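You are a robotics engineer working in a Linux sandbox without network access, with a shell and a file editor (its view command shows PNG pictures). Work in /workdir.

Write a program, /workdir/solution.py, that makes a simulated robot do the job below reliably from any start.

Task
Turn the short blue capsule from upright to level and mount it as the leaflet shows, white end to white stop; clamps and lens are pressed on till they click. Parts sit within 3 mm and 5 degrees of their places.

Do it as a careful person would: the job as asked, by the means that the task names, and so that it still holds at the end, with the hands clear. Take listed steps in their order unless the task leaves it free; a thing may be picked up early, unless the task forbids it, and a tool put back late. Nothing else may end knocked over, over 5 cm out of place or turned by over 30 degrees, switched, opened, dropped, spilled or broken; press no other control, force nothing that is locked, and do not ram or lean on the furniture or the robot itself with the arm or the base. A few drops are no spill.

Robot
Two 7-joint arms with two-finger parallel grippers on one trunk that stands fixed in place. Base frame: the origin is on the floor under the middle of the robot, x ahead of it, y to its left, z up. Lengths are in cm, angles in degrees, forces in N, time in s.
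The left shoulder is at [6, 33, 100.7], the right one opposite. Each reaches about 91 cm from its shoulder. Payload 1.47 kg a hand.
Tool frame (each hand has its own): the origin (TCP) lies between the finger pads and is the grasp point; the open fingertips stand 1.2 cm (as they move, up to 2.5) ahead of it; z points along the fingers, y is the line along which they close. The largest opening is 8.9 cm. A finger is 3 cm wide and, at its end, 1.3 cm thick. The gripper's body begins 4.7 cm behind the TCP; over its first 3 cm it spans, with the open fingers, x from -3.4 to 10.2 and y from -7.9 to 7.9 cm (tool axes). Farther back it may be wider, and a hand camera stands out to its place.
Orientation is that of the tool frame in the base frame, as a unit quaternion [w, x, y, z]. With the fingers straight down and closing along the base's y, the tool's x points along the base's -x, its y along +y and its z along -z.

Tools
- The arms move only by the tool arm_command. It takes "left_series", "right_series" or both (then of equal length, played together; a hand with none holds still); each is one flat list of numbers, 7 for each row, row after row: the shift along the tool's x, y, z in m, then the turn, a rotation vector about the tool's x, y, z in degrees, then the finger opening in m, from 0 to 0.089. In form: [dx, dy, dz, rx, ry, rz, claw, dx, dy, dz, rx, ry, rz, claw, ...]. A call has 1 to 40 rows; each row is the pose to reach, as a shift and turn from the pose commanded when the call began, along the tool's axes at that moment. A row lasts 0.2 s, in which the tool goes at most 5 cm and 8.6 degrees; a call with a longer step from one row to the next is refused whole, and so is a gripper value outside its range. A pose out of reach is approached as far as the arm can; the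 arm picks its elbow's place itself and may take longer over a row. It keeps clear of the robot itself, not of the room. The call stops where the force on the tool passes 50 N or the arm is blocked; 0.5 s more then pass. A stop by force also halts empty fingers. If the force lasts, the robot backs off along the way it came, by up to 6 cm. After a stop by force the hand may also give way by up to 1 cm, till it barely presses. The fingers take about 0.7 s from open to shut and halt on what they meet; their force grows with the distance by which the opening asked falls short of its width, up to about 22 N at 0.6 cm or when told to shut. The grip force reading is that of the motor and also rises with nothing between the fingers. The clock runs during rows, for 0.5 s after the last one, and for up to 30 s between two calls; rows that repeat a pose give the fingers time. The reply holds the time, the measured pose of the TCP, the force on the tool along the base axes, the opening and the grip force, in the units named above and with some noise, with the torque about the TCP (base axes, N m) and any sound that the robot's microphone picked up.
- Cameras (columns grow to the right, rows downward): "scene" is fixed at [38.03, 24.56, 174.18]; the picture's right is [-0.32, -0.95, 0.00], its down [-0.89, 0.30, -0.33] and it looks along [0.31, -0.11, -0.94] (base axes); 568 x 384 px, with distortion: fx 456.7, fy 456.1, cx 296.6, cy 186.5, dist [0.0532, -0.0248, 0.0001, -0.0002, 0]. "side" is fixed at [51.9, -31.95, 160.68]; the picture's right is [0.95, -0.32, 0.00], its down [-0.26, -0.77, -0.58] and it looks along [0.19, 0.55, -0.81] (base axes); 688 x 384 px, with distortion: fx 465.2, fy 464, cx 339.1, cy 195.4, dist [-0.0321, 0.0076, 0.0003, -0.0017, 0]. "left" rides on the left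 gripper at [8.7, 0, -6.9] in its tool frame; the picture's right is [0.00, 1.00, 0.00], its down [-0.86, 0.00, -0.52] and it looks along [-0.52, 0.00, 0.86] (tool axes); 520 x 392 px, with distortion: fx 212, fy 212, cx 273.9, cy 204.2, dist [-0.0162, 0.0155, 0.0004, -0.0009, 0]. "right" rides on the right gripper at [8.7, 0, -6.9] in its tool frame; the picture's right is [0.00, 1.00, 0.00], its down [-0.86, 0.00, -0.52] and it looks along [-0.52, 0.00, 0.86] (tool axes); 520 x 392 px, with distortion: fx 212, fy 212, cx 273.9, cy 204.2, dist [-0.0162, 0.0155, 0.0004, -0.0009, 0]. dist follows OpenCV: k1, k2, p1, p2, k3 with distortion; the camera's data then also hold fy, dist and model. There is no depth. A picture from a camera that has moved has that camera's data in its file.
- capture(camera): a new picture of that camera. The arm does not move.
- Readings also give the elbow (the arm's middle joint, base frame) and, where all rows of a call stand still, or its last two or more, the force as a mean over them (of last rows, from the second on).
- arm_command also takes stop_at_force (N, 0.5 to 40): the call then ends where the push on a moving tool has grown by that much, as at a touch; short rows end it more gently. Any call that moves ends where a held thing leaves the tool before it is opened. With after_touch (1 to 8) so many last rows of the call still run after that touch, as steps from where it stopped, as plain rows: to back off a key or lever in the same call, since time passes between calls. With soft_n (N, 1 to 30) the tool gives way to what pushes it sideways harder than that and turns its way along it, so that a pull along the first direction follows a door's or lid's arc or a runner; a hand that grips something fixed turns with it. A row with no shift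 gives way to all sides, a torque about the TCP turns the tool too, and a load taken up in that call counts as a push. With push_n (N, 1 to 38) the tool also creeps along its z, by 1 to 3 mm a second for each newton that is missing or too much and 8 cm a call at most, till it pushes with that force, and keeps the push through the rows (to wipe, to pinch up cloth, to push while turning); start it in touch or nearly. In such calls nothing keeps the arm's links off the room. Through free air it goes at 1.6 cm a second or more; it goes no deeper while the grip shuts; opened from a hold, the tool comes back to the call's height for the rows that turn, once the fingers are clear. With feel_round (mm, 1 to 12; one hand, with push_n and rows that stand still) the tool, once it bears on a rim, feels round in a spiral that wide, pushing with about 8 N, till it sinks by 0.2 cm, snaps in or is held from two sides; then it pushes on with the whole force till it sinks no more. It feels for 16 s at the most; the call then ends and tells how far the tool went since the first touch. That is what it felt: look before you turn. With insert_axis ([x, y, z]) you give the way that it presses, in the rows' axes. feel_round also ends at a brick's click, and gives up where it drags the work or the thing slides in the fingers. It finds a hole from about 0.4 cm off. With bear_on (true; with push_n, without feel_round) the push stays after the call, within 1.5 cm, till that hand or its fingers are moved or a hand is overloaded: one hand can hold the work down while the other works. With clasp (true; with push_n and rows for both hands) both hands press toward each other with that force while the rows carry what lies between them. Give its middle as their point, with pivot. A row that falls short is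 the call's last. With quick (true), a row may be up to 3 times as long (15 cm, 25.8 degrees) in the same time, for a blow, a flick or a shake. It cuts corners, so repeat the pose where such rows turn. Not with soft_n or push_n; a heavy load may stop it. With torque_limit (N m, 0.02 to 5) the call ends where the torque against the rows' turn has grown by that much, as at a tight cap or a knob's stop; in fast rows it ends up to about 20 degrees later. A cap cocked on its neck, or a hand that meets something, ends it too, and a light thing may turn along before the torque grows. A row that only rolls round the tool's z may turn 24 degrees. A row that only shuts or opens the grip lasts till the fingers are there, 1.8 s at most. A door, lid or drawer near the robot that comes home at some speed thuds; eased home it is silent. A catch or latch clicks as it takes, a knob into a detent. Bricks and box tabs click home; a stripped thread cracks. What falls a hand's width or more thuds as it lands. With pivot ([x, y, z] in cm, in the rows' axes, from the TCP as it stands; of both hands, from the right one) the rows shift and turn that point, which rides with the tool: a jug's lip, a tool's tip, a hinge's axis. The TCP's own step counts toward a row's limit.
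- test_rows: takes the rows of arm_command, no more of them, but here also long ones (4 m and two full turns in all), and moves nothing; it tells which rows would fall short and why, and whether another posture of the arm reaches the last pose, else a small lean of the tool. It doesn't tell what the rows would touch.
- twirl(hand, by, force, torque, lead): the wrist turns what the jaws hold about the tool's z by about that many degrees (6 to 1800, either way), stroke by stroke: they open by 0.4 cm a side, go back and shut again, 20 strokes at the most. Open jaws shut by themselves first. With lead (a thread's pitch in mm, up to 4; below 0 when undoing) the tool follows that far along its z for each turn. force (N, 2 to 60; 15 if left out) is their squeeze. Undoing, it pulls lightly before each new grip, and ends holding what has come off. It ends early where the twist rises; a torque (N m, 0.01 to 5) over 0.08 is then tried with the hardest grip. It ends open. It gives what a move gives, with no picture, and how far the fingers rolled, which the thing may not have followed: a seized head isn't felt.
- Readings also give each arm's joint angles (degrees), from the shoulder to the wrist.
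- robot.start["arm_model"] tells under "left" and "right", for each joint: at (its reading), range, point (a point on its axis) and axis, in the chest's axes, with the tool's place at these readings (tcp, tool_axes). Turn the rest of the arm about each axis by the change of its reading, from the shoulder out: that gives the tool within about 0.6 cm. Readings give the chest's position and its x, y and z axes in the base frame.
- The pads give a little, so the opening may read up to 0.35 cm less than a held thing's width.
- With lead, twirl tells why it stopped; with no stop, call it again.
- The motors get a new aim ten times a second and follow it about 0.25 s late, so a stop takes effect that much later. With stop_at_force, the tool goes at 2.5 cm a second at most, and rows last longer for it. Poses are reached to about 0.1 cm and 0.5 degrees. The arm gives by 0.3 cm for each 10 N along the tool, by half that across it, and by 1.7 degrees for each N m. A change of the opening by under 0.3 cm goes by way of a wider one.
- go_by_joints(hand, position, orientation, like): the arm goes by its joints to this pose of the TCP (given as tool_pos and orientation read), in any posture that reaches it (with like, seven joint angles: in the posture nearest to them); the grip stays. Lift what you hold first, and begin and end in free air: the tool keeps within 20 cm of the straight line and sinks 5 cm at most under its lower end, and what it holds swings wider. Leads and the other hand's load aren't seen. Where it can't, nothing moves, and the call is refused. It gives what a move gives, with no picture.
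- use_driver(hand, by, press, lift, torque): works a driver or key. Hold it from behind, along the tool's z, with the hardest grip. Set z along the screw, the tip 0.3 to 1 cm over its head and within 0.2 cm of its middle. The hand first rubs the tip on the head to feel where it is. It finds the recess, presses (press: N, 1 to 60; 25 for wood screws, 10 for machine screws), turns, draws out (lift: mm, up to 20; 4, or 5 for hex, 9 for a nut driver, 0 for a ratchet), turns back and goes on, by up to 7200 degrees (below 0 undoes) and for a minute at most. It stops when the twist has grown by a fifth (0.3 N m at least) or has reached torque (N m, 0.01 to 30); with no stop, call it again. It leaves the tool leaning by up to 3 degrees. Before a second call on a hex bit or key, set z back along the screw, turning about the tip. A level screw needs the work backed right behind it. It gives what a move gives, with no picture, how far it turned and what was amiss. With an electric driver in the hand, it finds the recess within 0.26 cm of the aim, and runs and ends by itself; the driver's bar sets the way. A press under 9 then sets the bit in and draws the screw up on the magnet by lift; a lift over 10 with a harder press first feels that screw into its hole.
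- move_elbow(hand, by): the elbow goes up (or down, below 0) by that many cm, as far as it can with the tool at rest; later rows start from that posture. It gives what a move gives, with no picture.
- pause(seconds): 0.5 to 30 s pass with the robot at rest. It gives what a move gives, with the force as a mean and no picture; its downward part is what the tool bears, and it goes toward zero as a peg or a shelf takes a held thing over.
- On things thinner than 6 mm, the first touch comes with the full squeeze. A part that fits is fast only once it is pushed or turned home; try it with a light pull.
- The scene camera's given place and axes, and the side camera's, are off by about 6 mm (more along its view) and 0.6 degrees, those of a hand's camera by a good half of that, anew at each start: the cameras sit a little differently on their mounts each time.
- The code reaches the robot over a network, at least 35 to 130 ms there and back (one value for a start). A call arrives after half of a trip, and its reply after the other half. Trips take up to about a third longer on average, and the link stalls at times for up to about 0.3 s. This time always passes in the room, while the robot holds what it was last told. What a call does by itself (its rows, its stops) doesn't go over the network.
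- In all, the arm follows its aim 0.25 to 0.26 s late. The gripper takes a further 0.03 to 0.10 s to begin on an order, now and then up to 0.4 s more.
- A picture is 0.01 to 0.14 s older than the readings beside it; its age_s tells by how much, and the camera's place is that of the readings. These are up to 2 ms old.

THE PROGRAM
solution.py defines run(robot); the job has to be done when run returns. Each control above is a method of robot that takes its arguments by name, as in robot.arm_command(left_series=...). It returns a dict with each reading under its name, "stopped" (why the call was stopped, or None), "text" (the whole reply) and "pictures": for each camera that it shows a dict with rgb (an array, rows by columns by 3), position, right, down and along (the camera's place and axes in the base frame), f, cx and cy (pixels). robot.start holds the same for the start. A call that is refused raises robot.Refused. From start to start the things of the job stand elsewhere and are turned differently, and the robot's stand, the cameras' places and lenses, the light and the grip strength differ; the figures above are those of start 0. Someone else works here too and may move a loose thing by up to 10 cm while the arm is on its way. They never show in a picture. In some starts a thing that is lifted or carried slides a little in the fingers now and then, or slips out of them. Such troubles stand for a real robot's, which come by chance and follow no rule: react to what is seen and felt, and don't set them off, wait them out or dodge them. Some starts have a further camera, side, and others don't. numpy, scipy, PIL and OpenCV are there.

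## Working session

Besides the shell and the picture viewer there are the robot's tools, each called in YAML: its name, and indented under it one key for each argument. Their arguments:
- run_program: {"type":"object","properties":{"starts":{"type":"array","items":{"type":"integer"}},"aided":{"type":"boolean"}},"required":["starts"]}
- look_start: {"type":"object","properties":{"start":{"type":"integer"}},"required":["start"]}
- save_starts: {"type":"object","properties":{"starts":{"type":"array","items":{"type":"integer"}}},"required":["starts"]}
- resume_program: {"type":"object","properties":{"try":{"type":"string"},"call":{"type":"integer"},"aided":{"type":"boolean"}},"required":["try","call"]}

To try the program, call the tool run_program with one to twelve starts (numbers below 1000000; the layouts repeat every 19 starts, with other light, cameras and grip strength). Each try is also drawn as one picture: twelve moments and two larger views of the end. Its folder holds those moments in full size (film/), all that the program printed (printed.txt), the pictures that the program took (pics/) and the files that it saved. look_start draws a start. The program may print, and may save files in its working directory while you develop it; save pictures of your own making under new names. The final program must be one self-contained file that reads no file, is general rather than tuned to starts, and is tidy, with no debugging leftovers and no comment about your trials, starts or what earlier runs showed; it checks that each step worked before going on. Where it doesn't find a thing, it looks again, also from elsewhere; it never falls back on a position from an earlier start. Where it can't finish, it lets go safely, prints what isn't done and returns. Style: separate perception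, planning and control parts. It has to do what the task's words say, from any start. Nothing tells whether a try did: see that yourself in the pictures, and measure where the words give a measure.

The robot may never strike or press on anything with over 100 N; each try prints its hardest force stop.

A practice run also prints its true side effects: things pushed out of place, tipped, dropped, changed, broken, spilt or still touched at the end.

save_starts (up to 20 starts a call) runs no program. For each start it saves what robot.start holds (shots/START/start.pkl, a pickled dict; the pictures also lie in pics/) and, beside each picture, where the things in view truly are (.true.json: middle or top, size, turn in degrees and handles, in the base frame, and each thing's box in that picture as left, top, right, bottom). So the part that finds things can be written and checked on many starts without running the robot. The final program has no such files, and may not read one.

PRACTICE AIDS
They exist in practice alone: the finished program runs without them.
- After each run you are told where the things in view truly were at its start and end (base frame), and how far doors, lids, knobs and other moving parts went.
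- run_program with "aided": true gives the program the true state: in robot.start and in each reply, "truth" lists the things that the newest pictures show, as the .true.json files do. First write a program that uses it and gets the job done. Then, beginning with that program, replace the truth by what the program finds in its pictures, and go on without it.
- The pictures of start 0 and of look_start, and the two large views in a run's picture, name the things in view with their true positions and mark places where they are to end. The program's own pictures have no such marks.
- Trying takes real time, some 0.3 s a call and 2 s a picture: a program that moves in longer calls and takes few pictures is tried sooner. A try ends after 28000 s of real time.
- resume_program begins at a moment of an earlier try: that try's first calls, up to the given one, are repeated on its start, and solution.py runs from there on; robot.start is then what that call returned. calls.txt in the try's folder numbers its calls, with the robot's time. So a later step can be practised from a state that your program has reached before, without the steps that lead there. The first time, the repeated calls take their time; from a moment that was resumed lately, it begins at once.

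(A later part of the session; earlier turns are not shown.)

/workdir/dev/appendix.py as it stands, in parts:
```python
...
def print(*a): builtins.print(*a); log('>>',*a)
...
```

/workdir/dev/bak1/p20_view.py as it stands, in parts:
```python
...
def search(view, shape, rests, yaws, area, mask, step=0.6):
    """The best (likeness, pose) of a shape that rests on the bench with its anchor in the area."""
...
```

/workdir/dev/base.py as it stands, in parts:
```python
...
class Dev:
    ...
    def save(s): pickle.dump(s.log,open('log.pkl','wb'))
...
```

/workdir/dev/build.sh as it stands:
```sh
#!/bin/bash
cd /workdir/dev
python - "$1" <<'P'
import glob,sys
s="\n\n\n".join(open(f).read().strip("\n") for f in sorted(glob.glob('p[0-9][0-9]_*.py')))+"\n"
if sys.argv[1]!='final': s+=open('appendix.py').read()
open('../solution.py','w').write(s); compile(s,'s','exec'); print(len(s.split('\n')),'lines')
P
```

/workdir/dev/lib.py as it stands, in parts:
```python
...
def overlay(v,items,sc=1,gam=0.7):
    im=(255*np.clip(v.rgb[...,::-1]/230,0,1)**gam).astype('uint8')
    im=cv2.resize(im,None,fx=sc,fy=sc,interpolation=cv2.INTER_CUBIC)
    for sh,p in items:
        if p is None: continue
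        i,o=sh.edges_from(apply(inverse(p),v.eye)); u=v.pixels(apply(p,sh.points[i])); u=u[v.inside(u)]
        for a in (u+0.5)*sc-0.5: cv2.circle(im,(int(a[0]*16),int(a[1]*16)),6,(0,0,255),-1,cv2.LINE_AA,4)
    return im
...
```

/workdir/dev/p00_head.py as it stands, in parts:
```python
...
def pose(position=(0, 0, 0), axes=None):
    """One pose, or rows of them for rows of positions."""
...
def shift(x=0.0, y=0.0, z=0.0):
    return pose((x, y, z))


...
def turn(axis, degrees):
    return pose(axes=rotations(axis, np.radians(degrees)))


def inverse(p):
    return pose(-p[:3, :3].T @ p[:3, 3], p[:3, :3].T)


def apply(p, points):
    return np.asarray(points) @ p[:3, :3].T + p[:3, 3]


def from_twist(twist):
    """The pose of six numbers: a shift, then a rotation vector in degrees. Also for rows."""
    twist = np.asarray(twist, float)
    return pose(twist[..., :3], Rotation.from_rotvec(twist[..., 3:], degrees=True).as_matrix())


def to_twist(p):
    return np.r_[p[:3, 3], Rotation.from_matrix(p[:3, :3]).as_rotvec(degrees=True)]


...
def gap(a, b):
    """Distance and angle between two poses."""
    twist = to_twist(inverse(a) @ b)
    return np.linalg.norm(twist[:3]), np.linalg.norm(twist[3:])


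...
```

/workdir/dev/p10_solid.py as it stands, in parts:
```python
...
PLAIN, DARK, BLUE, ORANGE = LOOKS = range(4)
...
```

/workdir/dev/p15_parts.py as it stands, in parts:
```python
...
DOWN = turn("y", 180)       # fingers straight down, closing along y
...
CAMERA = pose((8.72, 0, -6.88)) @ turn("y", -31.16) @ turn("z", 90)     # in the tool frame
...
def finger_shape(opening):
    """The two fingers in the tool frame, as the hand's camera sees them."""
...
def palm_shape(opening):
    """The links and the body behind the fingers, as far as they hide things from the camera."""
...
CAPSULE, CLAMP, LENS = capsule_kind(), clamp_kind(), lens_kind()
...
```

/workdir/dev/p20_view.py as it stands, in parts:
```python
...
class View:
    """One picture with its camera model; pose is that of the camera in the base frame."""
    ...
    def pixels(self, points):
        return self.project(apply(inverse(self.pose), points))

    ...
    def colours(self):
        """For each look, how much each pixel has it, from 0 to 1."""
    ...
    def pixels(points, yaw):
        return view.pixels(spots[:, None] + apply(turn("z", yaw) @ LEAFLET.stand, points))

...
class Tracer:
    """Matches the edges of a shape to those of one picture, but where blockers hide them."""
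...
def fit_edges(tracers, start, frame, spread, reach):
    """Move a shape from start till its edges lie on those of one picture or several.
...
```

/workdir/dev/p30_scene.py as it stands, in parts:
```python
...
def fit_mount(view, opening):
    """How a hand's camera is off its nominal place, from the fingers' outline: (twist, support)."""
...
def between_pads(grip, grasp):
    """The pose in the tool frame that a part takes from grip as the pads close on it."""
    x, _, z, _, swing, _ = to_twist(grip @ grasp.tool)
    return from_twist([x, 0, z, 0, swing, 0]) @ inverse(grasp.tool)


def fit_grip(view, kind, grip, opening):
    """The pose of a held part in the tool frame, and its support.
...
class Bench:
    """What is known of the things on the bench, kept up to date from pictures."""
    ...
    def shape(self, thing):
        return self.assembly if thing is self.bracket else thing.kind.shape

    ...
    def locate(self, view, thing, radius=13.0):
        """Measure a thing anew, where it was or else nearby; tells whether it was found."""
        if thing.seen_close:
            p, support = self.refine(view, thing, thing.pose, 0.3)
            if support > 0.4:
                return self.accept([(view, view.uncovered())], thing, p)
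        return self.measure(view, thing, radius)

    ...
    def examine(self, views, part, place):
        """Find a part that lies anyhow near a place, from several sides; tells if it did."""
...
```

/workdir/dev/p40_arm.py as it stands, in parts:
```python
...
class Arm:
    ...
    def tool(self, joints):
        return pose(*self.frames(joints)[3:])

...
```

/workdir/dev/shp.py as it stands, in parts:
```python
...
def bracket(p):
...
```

View /workdir/m1.png

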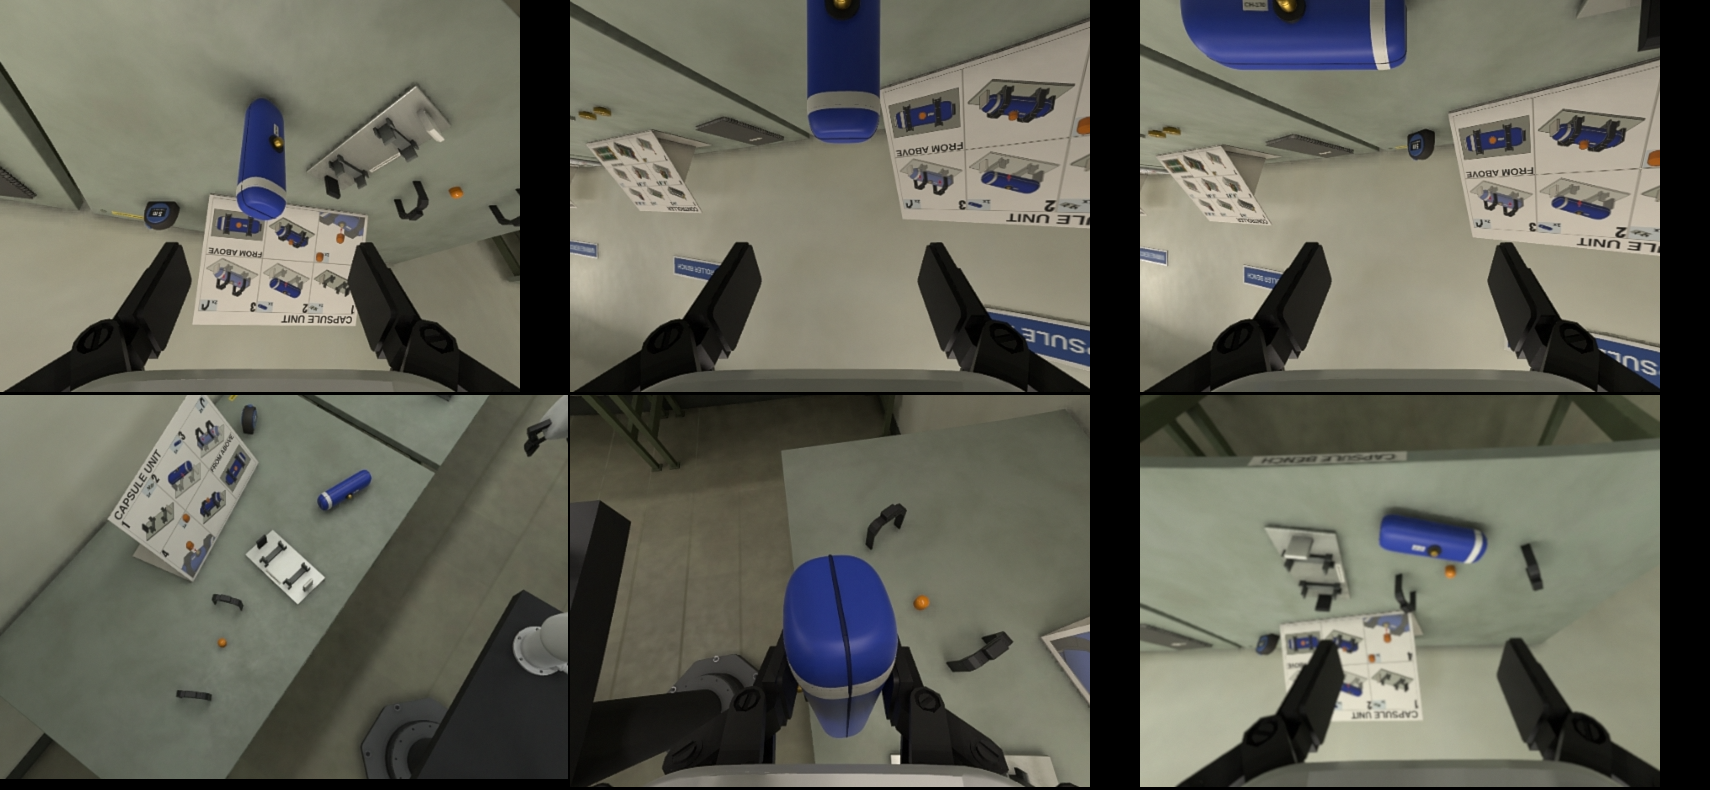

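```bash
cd /workdir/runs; python - <<'P'
import glob,re
for f in sorted(glob.glob('0[23]*/log.txt')):
    L=open(f).read().split('\n')
    for i,l in enumerate(L):
        if l.startswith('ROUTE capsule') and re.search(r'-> .*up\[1\. 0\. 0\.\] DOWN',l):
            out=[]
            for m in L[i+1:]:
                if m.startswith('ROUTE'): out.append('NEXT '+re.search(r'at \[.*?\] up\[.*?\]',m)[0]); break
                if m.startswith('>>'): out.append(m[12:60])
                if m.startswith('== touch_down'): out.append('TD')
            g=re.search(r'capsule (\w+ \w+).*?up(\[.*?\]).*at (\[.*?\])',l)
            print(f.split('/')[0],g[1],g[2],g[3],out)
P
```

```text
025_start4 right g155 [-0.   0.6 -0.8] [ 60.03 -32.65  82.48] ['NEXT at [ 59.88 -32.54  82.48] up[1. 0. 0.]']
026_start8 right g186 [-0.  1.  0.] [60.03  6.35 82.48] ['NEXT at [59.68  6.41 82.48] up[1. 0. 0.]']
031_start8 right g85 [-0. -1.  0.] [60.23  6.   82.48] ['the fingers did not close on the capsule.', 'NEXT at [ 75.96 -32.6   76.77] up[-0. -1.  0.]']
031_start8 right g85 [-0. -1.  0.] [60.23 15.   82.48] ['the fingers did not close on the capsule.', 'NEXT at [ 76.02 -32.96  76.77] up[ 0. -1.  0.]']
031_start8 right g85 [ 0. -1.  0.] [60.23 15.   82.48] ['the fingers did not close on the capsule.', 'NEXT at [ 76.18 -32.97  76.77] up[-0. -1.  0.]']
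031_start8 right g85 [-0. -1.  0.] [60.23 15.   82.48] ['the fingers did not close on the capsule.', 'NEXT at [ 76.25 -33.34  76.77] up[ 0. -1. -0.]']
031_start8 right g85 [ 0. -1. -0.] [60.23 15.   82.48] ['the fingers did not close on the capsule.', 'NEXT at [ 76.59 -33.5   76.77] up[ 0. -1. -0.]']
031_start8 right g85 [ 0. -1. -0.] [60.23 15.   82.48] ['the fingers did not close on the capsule.', 'NEXT at [ 76.65 -33.72  76.77] up[ 0. -1. -0.]']
031_start8 right g85 [ 0. -1. -0.] [60.23 15.   82.48] ['the fingers did not close on the capsule.', 'NEXT at [ 76.62 -33.79  76.77] up[-0. -1.  0.]']
031_start8 right g85 [-0. -1.  0.] [60.23 15.   82.48] ['the fingers did not close on the capsule.', 'NEXT at [ 76.97 -34.07  76.77] up[-0. -1.  0.]']
031_start8 right g85 [-0. -1.  0.] [60.23 15.   82.48] ['the fingers did not close on the capsule.', 'NEXT at [ 77.12 -34.26  76.77] up[-0. -1. -0.]']
031_start8 right g85 [-0. -1. -0.] [60.23 15.   82.48] ['the fingers did not close on the capsule.', 'NEXT at [ 77.33 -34.55  76.77] up[-0. -1.  0.]']
031_start8 right g85 [-0. -1.  0.] [60.23 15.   82.48] ['the fingers did not close on the capsule.', 'NEXT at [ 77.59 -34.72  76.77] up[ 0. -1. -0.]']
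031_start8 right g85 [ 0. -1. -0.] [60.23 15.   82.48] ['the fingers did not close on the capsule.', 'NEXT at [ 77.84 -34.95  76.77] up[-0. -1.  0.]']
031_start8 right g85 [-0. -1.  0.] [60.23 15.   82.48] ['the fingers did not close on the capsule.', 'ed: capsule, clamp, clamp, lens']
034_start115 right g157 [-0.1  0.8 -0.5] [ 60.03 -32.65  82.48] ['TD', 'NEXT at [ 59.9  -32.6   82.48] up[1. 0. 0.]']
035_start302 left g30 [1. 0. 0.] [ 59.83 -27.4   82.48] ['TD', 'NEXT at [ 59.62 -27.41  82.48] up[1. 0. 0.]']
035_start307 right g147 [-0.  0. -1.] [ 60.03 -32.65  82.48] ['the capsule is not where the grasp was planned.', 'NEXT at [ 59.33 -32.    77.03] up[ 0. -0. -1.]']
035_start307 right g137 [ 0. -0. -1.] [ 59.83 -32.6   82.48] ['TD', 'NEXT at [ 59.57 -32.8   82.48] up[-1. -0.  0.]']
035_start309 right g119 [-0.  -0.6 -0.8] [ 60.03 -30.35  82.48] ['TD', 'NEXT at [ 60.47 -28.06  82.48] up[1. 0. 0.]']
036_start302 left g30 [1. 0. 0.] [ 59.83 -27.4   82.48] ['TD', 'NEXT at [ 59.69 -28.02  82.48] up[1. 0. 0.]']
036_start302 right g186 [-0.   0.9  0.4] [ 60.03 -17.65  82.48] ['TD', 'NEXT at [ 59.73 -17.56  82.48] up[1. 0. 0.]']
036_start302 left g33 [1. 0. 0.] [ 59.83 -27.4   82.48] ['TD', 'NEXT at [ 59.65 -27.59  82.48] up[1. 0. 0.]']
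036_start312 right g166 [ 0.   0.7 -0.7] [59.83  6.4  82.48] ['TD', 'NEXT at [59.75  6.46 82.48] up[1. 0. 0.]']
036_start314 left g33 [1. 0. 0.] [ 60.03 -33.35  82.48] ['TD', 'NEXT at [ 60.12 -33.72  82.48] up[1. 0. 0.]']
037_start302 left g30 [1. 0. 0.] [ 59.83 -27.4   82.48] ['TD', 'NEXT at [ 59.49 -27.45  82.48] up[1. 0. 0.]']
037_start317 right g115 [ 0.  -0.6 -0.8] [ 60.03 -33.35  82.48] ['TD', 'NEXT at [ 59.99 -33.6   82.48] up[1. 0. 0.]']
037_start317 right g87 [ 0.  -0.9  0.4] [ 60.03 -33.35  82.48] ['the capsule is no longer where it was.', 'NEXT at [ 73.38 -15.1   76.82] up[-0.  -0.9  0.4]']
037_start317 right g85 [-0.  -0.9  0.4] [ 60.23 -33.    82.48] ['the capsule is no longer where it was.', 'NEXT at [ 73.58 -15.06  76.71] up[-0.   0.7 -0.7]']
037_start317 right g165 [-0.   0.7 -0.7] [ 60.03 -32.65  82.48] ['the capsule slipped out of the fingers.', 'NEXT at [ 70.91 -15.88  76.69] up[-0.   0.7 -0.8]']
037_start317 right g157 [-0.   0.7 -0.8] [ 60.03 -32.65  82.48] ['TD', 'NEXT at [ 59.69 -32.65  82.48] up[1. 0. 0.]']
```

```bash
cd /workdir/runs/038_start407; sed -n 35,80p calls.txt | tr '\n' ';'; cd pics; python -c "
from PIL import Image
import json
fs=('056_right','061_right','067_right','071_right','077_right')
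ims=[Image.open(f+'.png').convert('RGB') for f in fs]+[Image.open('../film/04_131s.png').convert('RGB')]
W=Image.new('RGB',(1710,790))
for k,i in enumerate(ims): W.paste(i,((k%3)*570,(k//3)*395))
W.save('/workdir/m1.png')
for f in fs:
    j=json.load(open(f+'.json')); print(f,j['position'],j['along'],j['down'])
"
```

```text
35 76.2 s go_by_joints;36 77.3 s arm_command;37 77.4 s capture;38 80.8 s go_by_joints;39 83.3 s go_by_joints;40 84.5 s arm_command;41 84.5 s capture;42 101.9 s go_by_joints;43 102.6 s arm_command;44 103.8 s arm_command;45 103.8 s capture;46 107.0 s arm_command;47 107.1 s capture;48 109.7 s arm_command;49 109.7 s capture;50 112.3 s arm_command;51 114.0 s arm_command;52 115.5 s arm_command;53 118.5 s arm_command;54 118.6 s capture;55 123.8 s arm_command;56 125.6 s arm_command;57 125.7 s capture;58 127.1 s go_by_joints;59 128.7 s go_by_joints;60 130.3 s go_by_joints;61 131.5 s arm_command;62 131.5 s capture;63 139.7 s arm_command;64 142.9 s arm_command;65 144.1 s arm_command;66 146.2 s arm_command;67 147.8 s arm_command;68 149.7 s go_by_joints;69 151.5 s go_by_joints;70 153.8 s go_by_joints;71 155.8 s go_by_joints;72 157.0 s arm_command;73 157.0 s capture;74 159.8 s go_by_joints;75 160.9 s arm_command;76 161.0 s capture;77 165.2 s go_by_joints;78 168.0 s go_by_joints;79 169.1 s arm_command;80 169.2 s capture;056_right [76.8, -27.44, 91.19] [-0.178, -0.77, -0.6128] [-0.3953, -0.5143, 0.7611]
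061_right [76.84, -28.46, 83.98] [-0.1733, -0.7708, -0.6131] [-0.3916, -0.5173, 0.761]
067_right [77.03, -29.67, 91.58] [-0.1683, -0.7734, -0.6111] [-0.3942, -0.5154, 0.7609]
071_right [77.09, -29.67, 96.31] [-0.1678, -0.7748, -0.6095] [-0.3935, -0.5143, 0.762]
077_right [60.13, 3.88, 108.53] [0.0503, 0.3316, -0.942] [-0.1719, -0.9263, -0.3353]
```

View /workdir/m1.png

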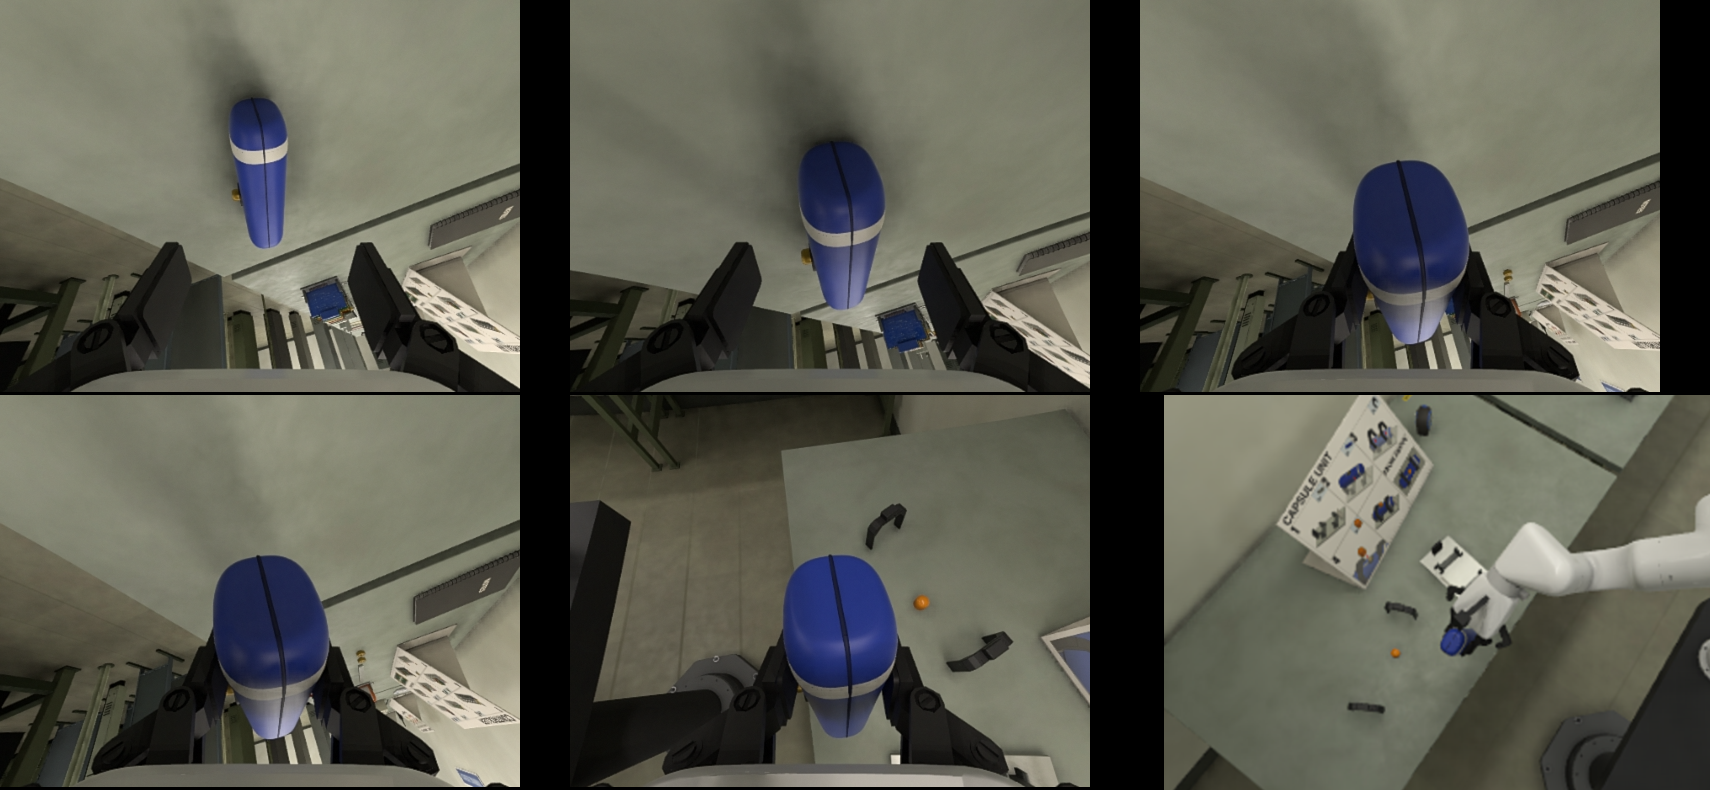

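```bash
cd /workdir/dev; cp ../solution.py final_038.py; ./build.sh
```

```text
2461 lines
```

run_program:
  starts: [407,402,403]
  aided: true

```text
start 407: the program ran to its end; ended at 526 s after 269 calls; force stops 0; side effects: none; picture: runs/039_start407/film.png
truly, at the start (base frame, cm): capsule bracket middle [73.7, -14.5, 76.6], turned 170.0 degrees; short blue capsule middle [74.1, -33.8, 82.5], turned 159.0 degrees; black strap clamp middle [71.8, 27.2, 77.5], turned -61.0 degrees; black strap clamp middle [79.8, 3.3, 77.5], turned -69.0 degrees; orange lens middle [74.7, 12.7, 75.1], turned -70.0 degrees
truly, at the end (base frame, cm): capsule bracket middle [74.0, -14.5, 76.6], turned 170.0 degrees; short blue capsule middle [74.1, -14.5, 78.5], turned 170.0 degrees; black strap clamp middle [69.5, -13.7, 78.4], turned -10.0 degrees; black strap clamp middle [78.6, -15.3, 78.4], turned -10.0 degrees; orange lens middle [74.1, -14.5, 81.5], turned 155.0 degrees
Trouble: the lens slipped out of the fingers.
Trouble: the lens is not where the grasp was planned.
Done: capsule, both clamps and lens are mounted.

start 402: the program ran to its end; ended at 580 s after 305 calls; force stops 0; side effects: none; picture: runs/039_start402/film.png
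truly, at the start (base frame, cm): capsule bracket middle [71.6, -10.0, 76.6], turned 31.0 degrees; short blue capsule middle [55.1, -27.5, 82.5], turned 178.0 degrees; black strap clamp middle [67.7, 31.4, 77.5], turned -112.0 degrees; black strap clamp middle [62.0, 15.3, 77.5], turned -49.0 degrees; orange lens middle [71.7, 4.1, 75.1], turned -178.0 degrees
truly, at the end (base frame, cm): capsule bracket middle [71.7, -9.9, 76.6], turned 31.0 degrees; short blue capsule middle [71.6, -10.0, 78.5], turned 31.0 degrees; black strap clamp middle [67.8, -12.3, 78.4], turned 31.0 degrees; black strap clamp middle [75.7, -7.5, 78.4], turned 31.0 degrees; orange lens middle [71.6, -10.0, 81.5], turned -160.0 degrees
Trouble: the capsule slipped out of the fingers.
Done: capsule, both clamps and lens are mounted.

start 403: the program ran to its end; ended at 374 s after 206 calls; force stops 0; side effects: none; picture: runs/039_start403/film.png
truly, at the start (base frame, cm): capsule bracket middle [67.5, -8.0, 76.6], turned -101.0 degrees; short blue capsule middle [62.5, -39.1, 82.5], turned -168.0 degrees; black strap clamp middle [64.5, 18.0, 77.5], turned -117.0 degrees; black strap clamp middle [67.4, 6.4, 77.5], turned -97.0 degrees; orange lens middle [67.4, 25.2, 75.1], turned 38.0 degrees
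truly, at the end (base frame, cm): capsule bracket middle [67.4, -8.0, 76.6], turned -100.0 degrees; short blue capsule middle [67.4, -8.0, 78.5], turned -100.0 degrees; black strap clamp middle [66.5, -12.5, 78.4], turned -100.0 degrees; black strap clamp middle [68.2, -3.5, 78.4], turned -100.0 degrees; orange lens middle [67.4, -8.0, 81.5], turned 32.0 degrees
Trouble: the capsule can't be put there as it is held.
Done: capsule, both clamps and lens are mounted.
```

```bash
cd /workdir/dev; export OMP_NUM_THREADS=1 OPENBLAS_NUM_THREADS=1; cat > t407.py <<'P'
exec(open('lib.py').read())
from PIL import Image
d='/workdir/runs/038_start407/pics/'
def V(n,w,tw=np.zeros(6)):
    j=json.load(open(d+n+'.json')); j['rgb']=np.array(Image.open(d+n+'.png').convert('RGB'))
    v=View(j); v.tool=v.pose@inverse(CAMERA); v.own=[(finger_shape(w),v.tool),(palm_shape(w),v.tool)]
    v.pose=v.tool@CAMERA@from_twist(tw); return v
tw=np.median([fit_mount(V(n,8.9),8.9)[0] for n in('014_right','021_right','042_right','046_right','051_right')],0); print(tw)
b=Bench(); b.bracket.pose=shift(73.7,-14.5,74)@turn('z',170); part=b.parts[0]
print(b.examine([V(n,8.9,tw) for n in('042_right','046_right','051_right')],part,np.array([72,-39,77.])),part.pose)
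for n in('056_right','058_right','061_right'): print(b.locate(V(n,8.9,tw),part),part.pose[:3,3])
v=V('061_right',8.9,tw); contact=v.tool@shift(z=3)
g=min(CAPSULE.rescues+CAPSULE.grasps,key=lambda g:sum(gap(part.pose@g.tool,contact))); print((CAPSULE.grasps+CAPSULE.rescues).index(g),g.width,gap(part.pose@g.tool,contact))
grip=between_pads(inverse(contact)@part.pose,g); ims=[]
for w in (round(g.width,1),):
  for n in('067_right','071_right','077_right'):
    v=V(n,w,tw); g2,s=fit_grip(v,CAPSULE,grip,w); print(n,s,to_twist(g2@inverse(grip)),'low',apply(v.tool@g2,CAPSULE.shape.corners)[:,2].min(),'x axis',(v.tool@g2)[:3,0])
    ims.append(np.vstack([overlay(v,[(CAPSULE.shape,v.tool@grip),v.own[0]]),overlay(v,[(CAPSULE.shape,v.tool@g2)])])); grip=g2
cv2.imwrite('/workdir/m1.png',np.hstack(ims))
P
python t407.py
```

```text
[ 0.26  0.13 -0.04  0.06 -0.02 -0.11]
True [[  0.38   0.04  -0.93  72.7 ]
 [  0.93  -0.02   0.38 -42.89]
 [  0.    -1.    -0.04  76.77]
 [  0.     0.     0.     1.  ]]
True [ 72.63 -42.92  76.77]
True [ 72.73 -42.8   76.77]
True [ 72.66 -42.89  76.77]
87 4.591775772146647 (np.float64(0.09502471388864238), np.float64(0.29252182562892687))
067_right 0.5675675675675675 [ 0.02 -0.06  1.53 -0.11 19.32 -0.36] low 79.85475428301943 x axis [0.28 0.9  0.32]
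071_right 0.6857142857142857 [-0.  0. -0.  0.  0.  0.] low 84.62440684398922 x axis [0.28 0.9  0.32]
077_right 0.5692307692307692 [ 0.12  0.07  0.29 -0.01 11.3   0.78] low 84.97769185865508 x axis [-0.02 -0.2   0.98]
```

View /workdir/m1.png

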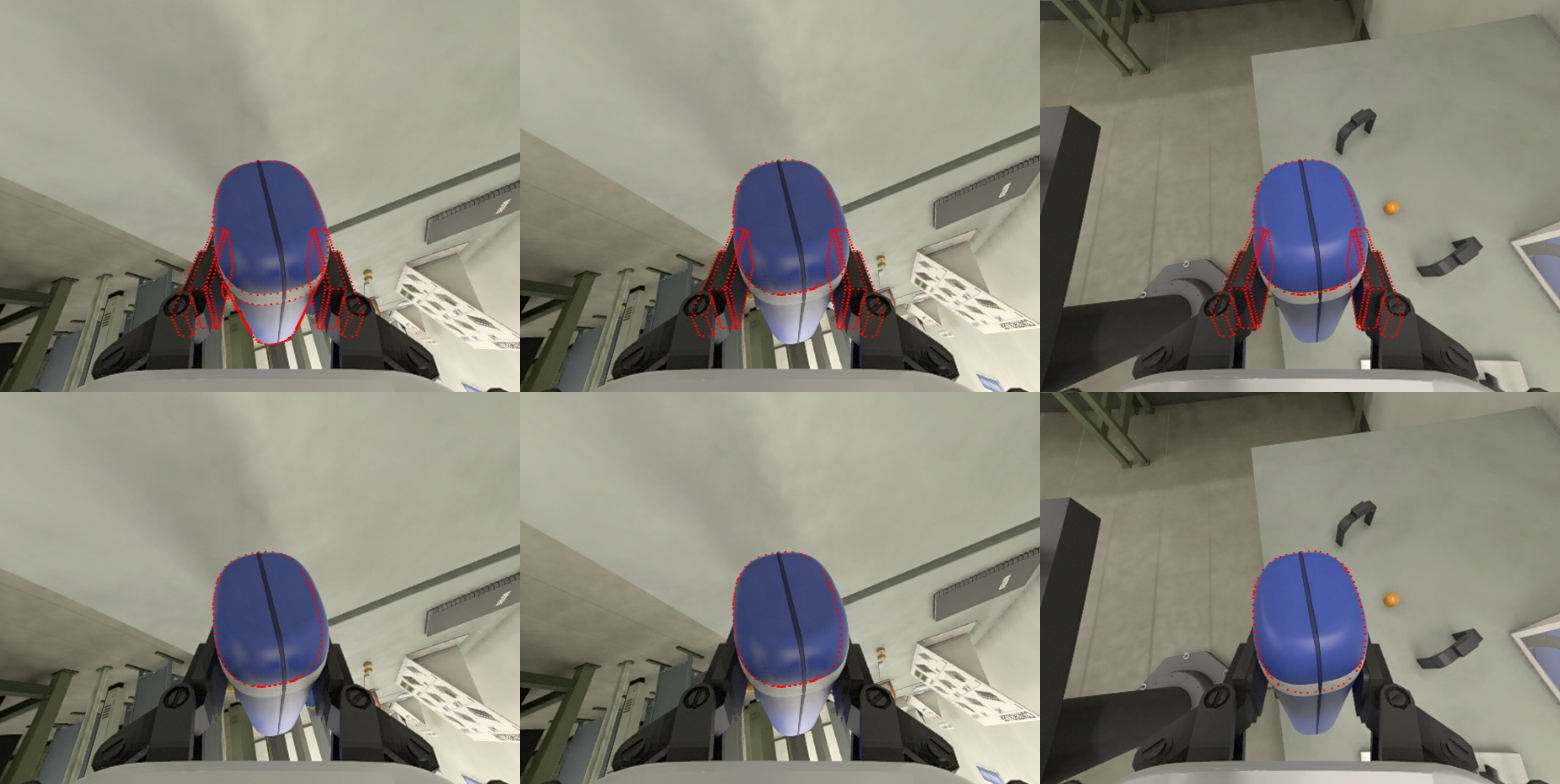

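```bash
cd /workdir/dev; export OMP_NUM_THREADS=1 OPENBLAS_NUM_THREADS=1; cat >> t407.py <<'P'
grip=between_pads(inverse(contact)@part.pose,g)
_b=best_of
def best_of(f):
    f=list(f)
    if len(f[0])==3: print('   ',[(round(a,2),round(b,2)) for a,b,_ in f[:2]],[(round(a,2),round(b,2),to_twist(inverse(v.tool)@p@inverse(grip))[[0,2,4]].round(1).tolist()) for a,b,p in sorted(f[2:],key=lambda x:-x[0])[:3]])
    return _b(f)
ims=[]
for n in('067_right','071_right','077_right'):
    v=V(n,w,tw); fit_grip(v,CAPSULE,grip,w)
    t=Tracer(v,CAPSULE.shape,v.own[:2]); p,s=fit_edges([t],v.tool@grip,v.tool,[0.01]*6,2)
    im=overlay(v,[],2); u=v.pixels(apply(p,CAPSULE.shape.points[t.chosen[t.main]]))*2
    for a,ok in zip(u,t.borne_out): cv2.circle(im,(int(a[0]),int(a[1])),1,(0,255,0) if ok else (0,0,255),-1)
    ims.append(np.vstack([im[250:750,300:800],cv2.cvtColor(cv2.resize((v.colours[BLUE]*255).astype('uint8'),None,fx=2,fy=2),cv2.COLOR_GRAY2BGR)[250:750,300:800]]))
cv2.imwrite('/workdir/m1.png',np.hstack(ims))
P
python t407.py | tail -7 | sed 's/np.float64//g'; cat tax.py
```

```text
077_right 0.5692307692307692 [ 0.12  0.07  0.29 -0.01 11.3   0.78] low 84.97769185865508 x axis [-0.02 -0.2   0.98]
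    [((2.15), (0.53)), ((2.19), (0.58))] []
    [((2.15), (0.53)), ((2.19), (0.58))] [((2.44), (0.57), [0.0, 1.5, 19.3]), ((2.43), (0.56), [0.2, 1.4, 19.1]), ((2.41), (0.53), [0.2, 1.4, 19.3])]
    [((2.22), (0.6)), ((2.22), (0.62))] []
    [((2.22), (0.6)), ((2.22), (0.62))] [((2.42), (0.52), [0.3, 1.3, 19.0]), ((2.4), (0.5), [0.2, 1.2, 16.6]), ((2.4), (0.5), [0.2, 1.2, 16.6])]
    [((2.62), (0.78)), ((2.62), (0.79))] []
    [((2.62), (0.78)), ((2.62), (0.79))] []
exec(open('lib.py').read())
files=sorted(glob.glob(f'/workdir/runs/{sys.argv[1]}*/log.pkl'))[int(sys.argv[2])::2]
R=[]
for f in files:
    L=pickle.load(open(f,'rb')); n=0
    for i,e in enumerate(L[:-1]):
        if not e['load'] or e['load'][0]!='capsule' or not L[i+1]['load']: continue
        n+=1
        if n>3: break
        g=L[i+1]['load'][1]; v=view_of(e); out=[]
        # the truth lies lower (toward the plain end) than believed: believed = truth shifted toward the white end
        for d in (0,1,2,3,4.5,-3):
            t0=time.time(); gn,s=fit_grip(v,CAPSULE,g@shift(d),round(e['width'],1))
            if s<=0.4: gn=g@shift(d)
            err=np.linalg.norm((inverse(g)@gn)[:3,3]); out.append(f'{d}:{err:.1f}/{s:.2f}'); R.append((d,err,time.time()-t0))
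        print(f.split('/')[-2],i,'up%.1f'%(e['tool']@g)[2,0],' '.join(out))
R=np.array(R)
for d in np.unique(R[:,0]): r=R[R[:,0]==d]; print(d,'bad',(r[:,1]>0.4).sum(),'of',len(r),'t %.1f'%r[:,2].mean())
```

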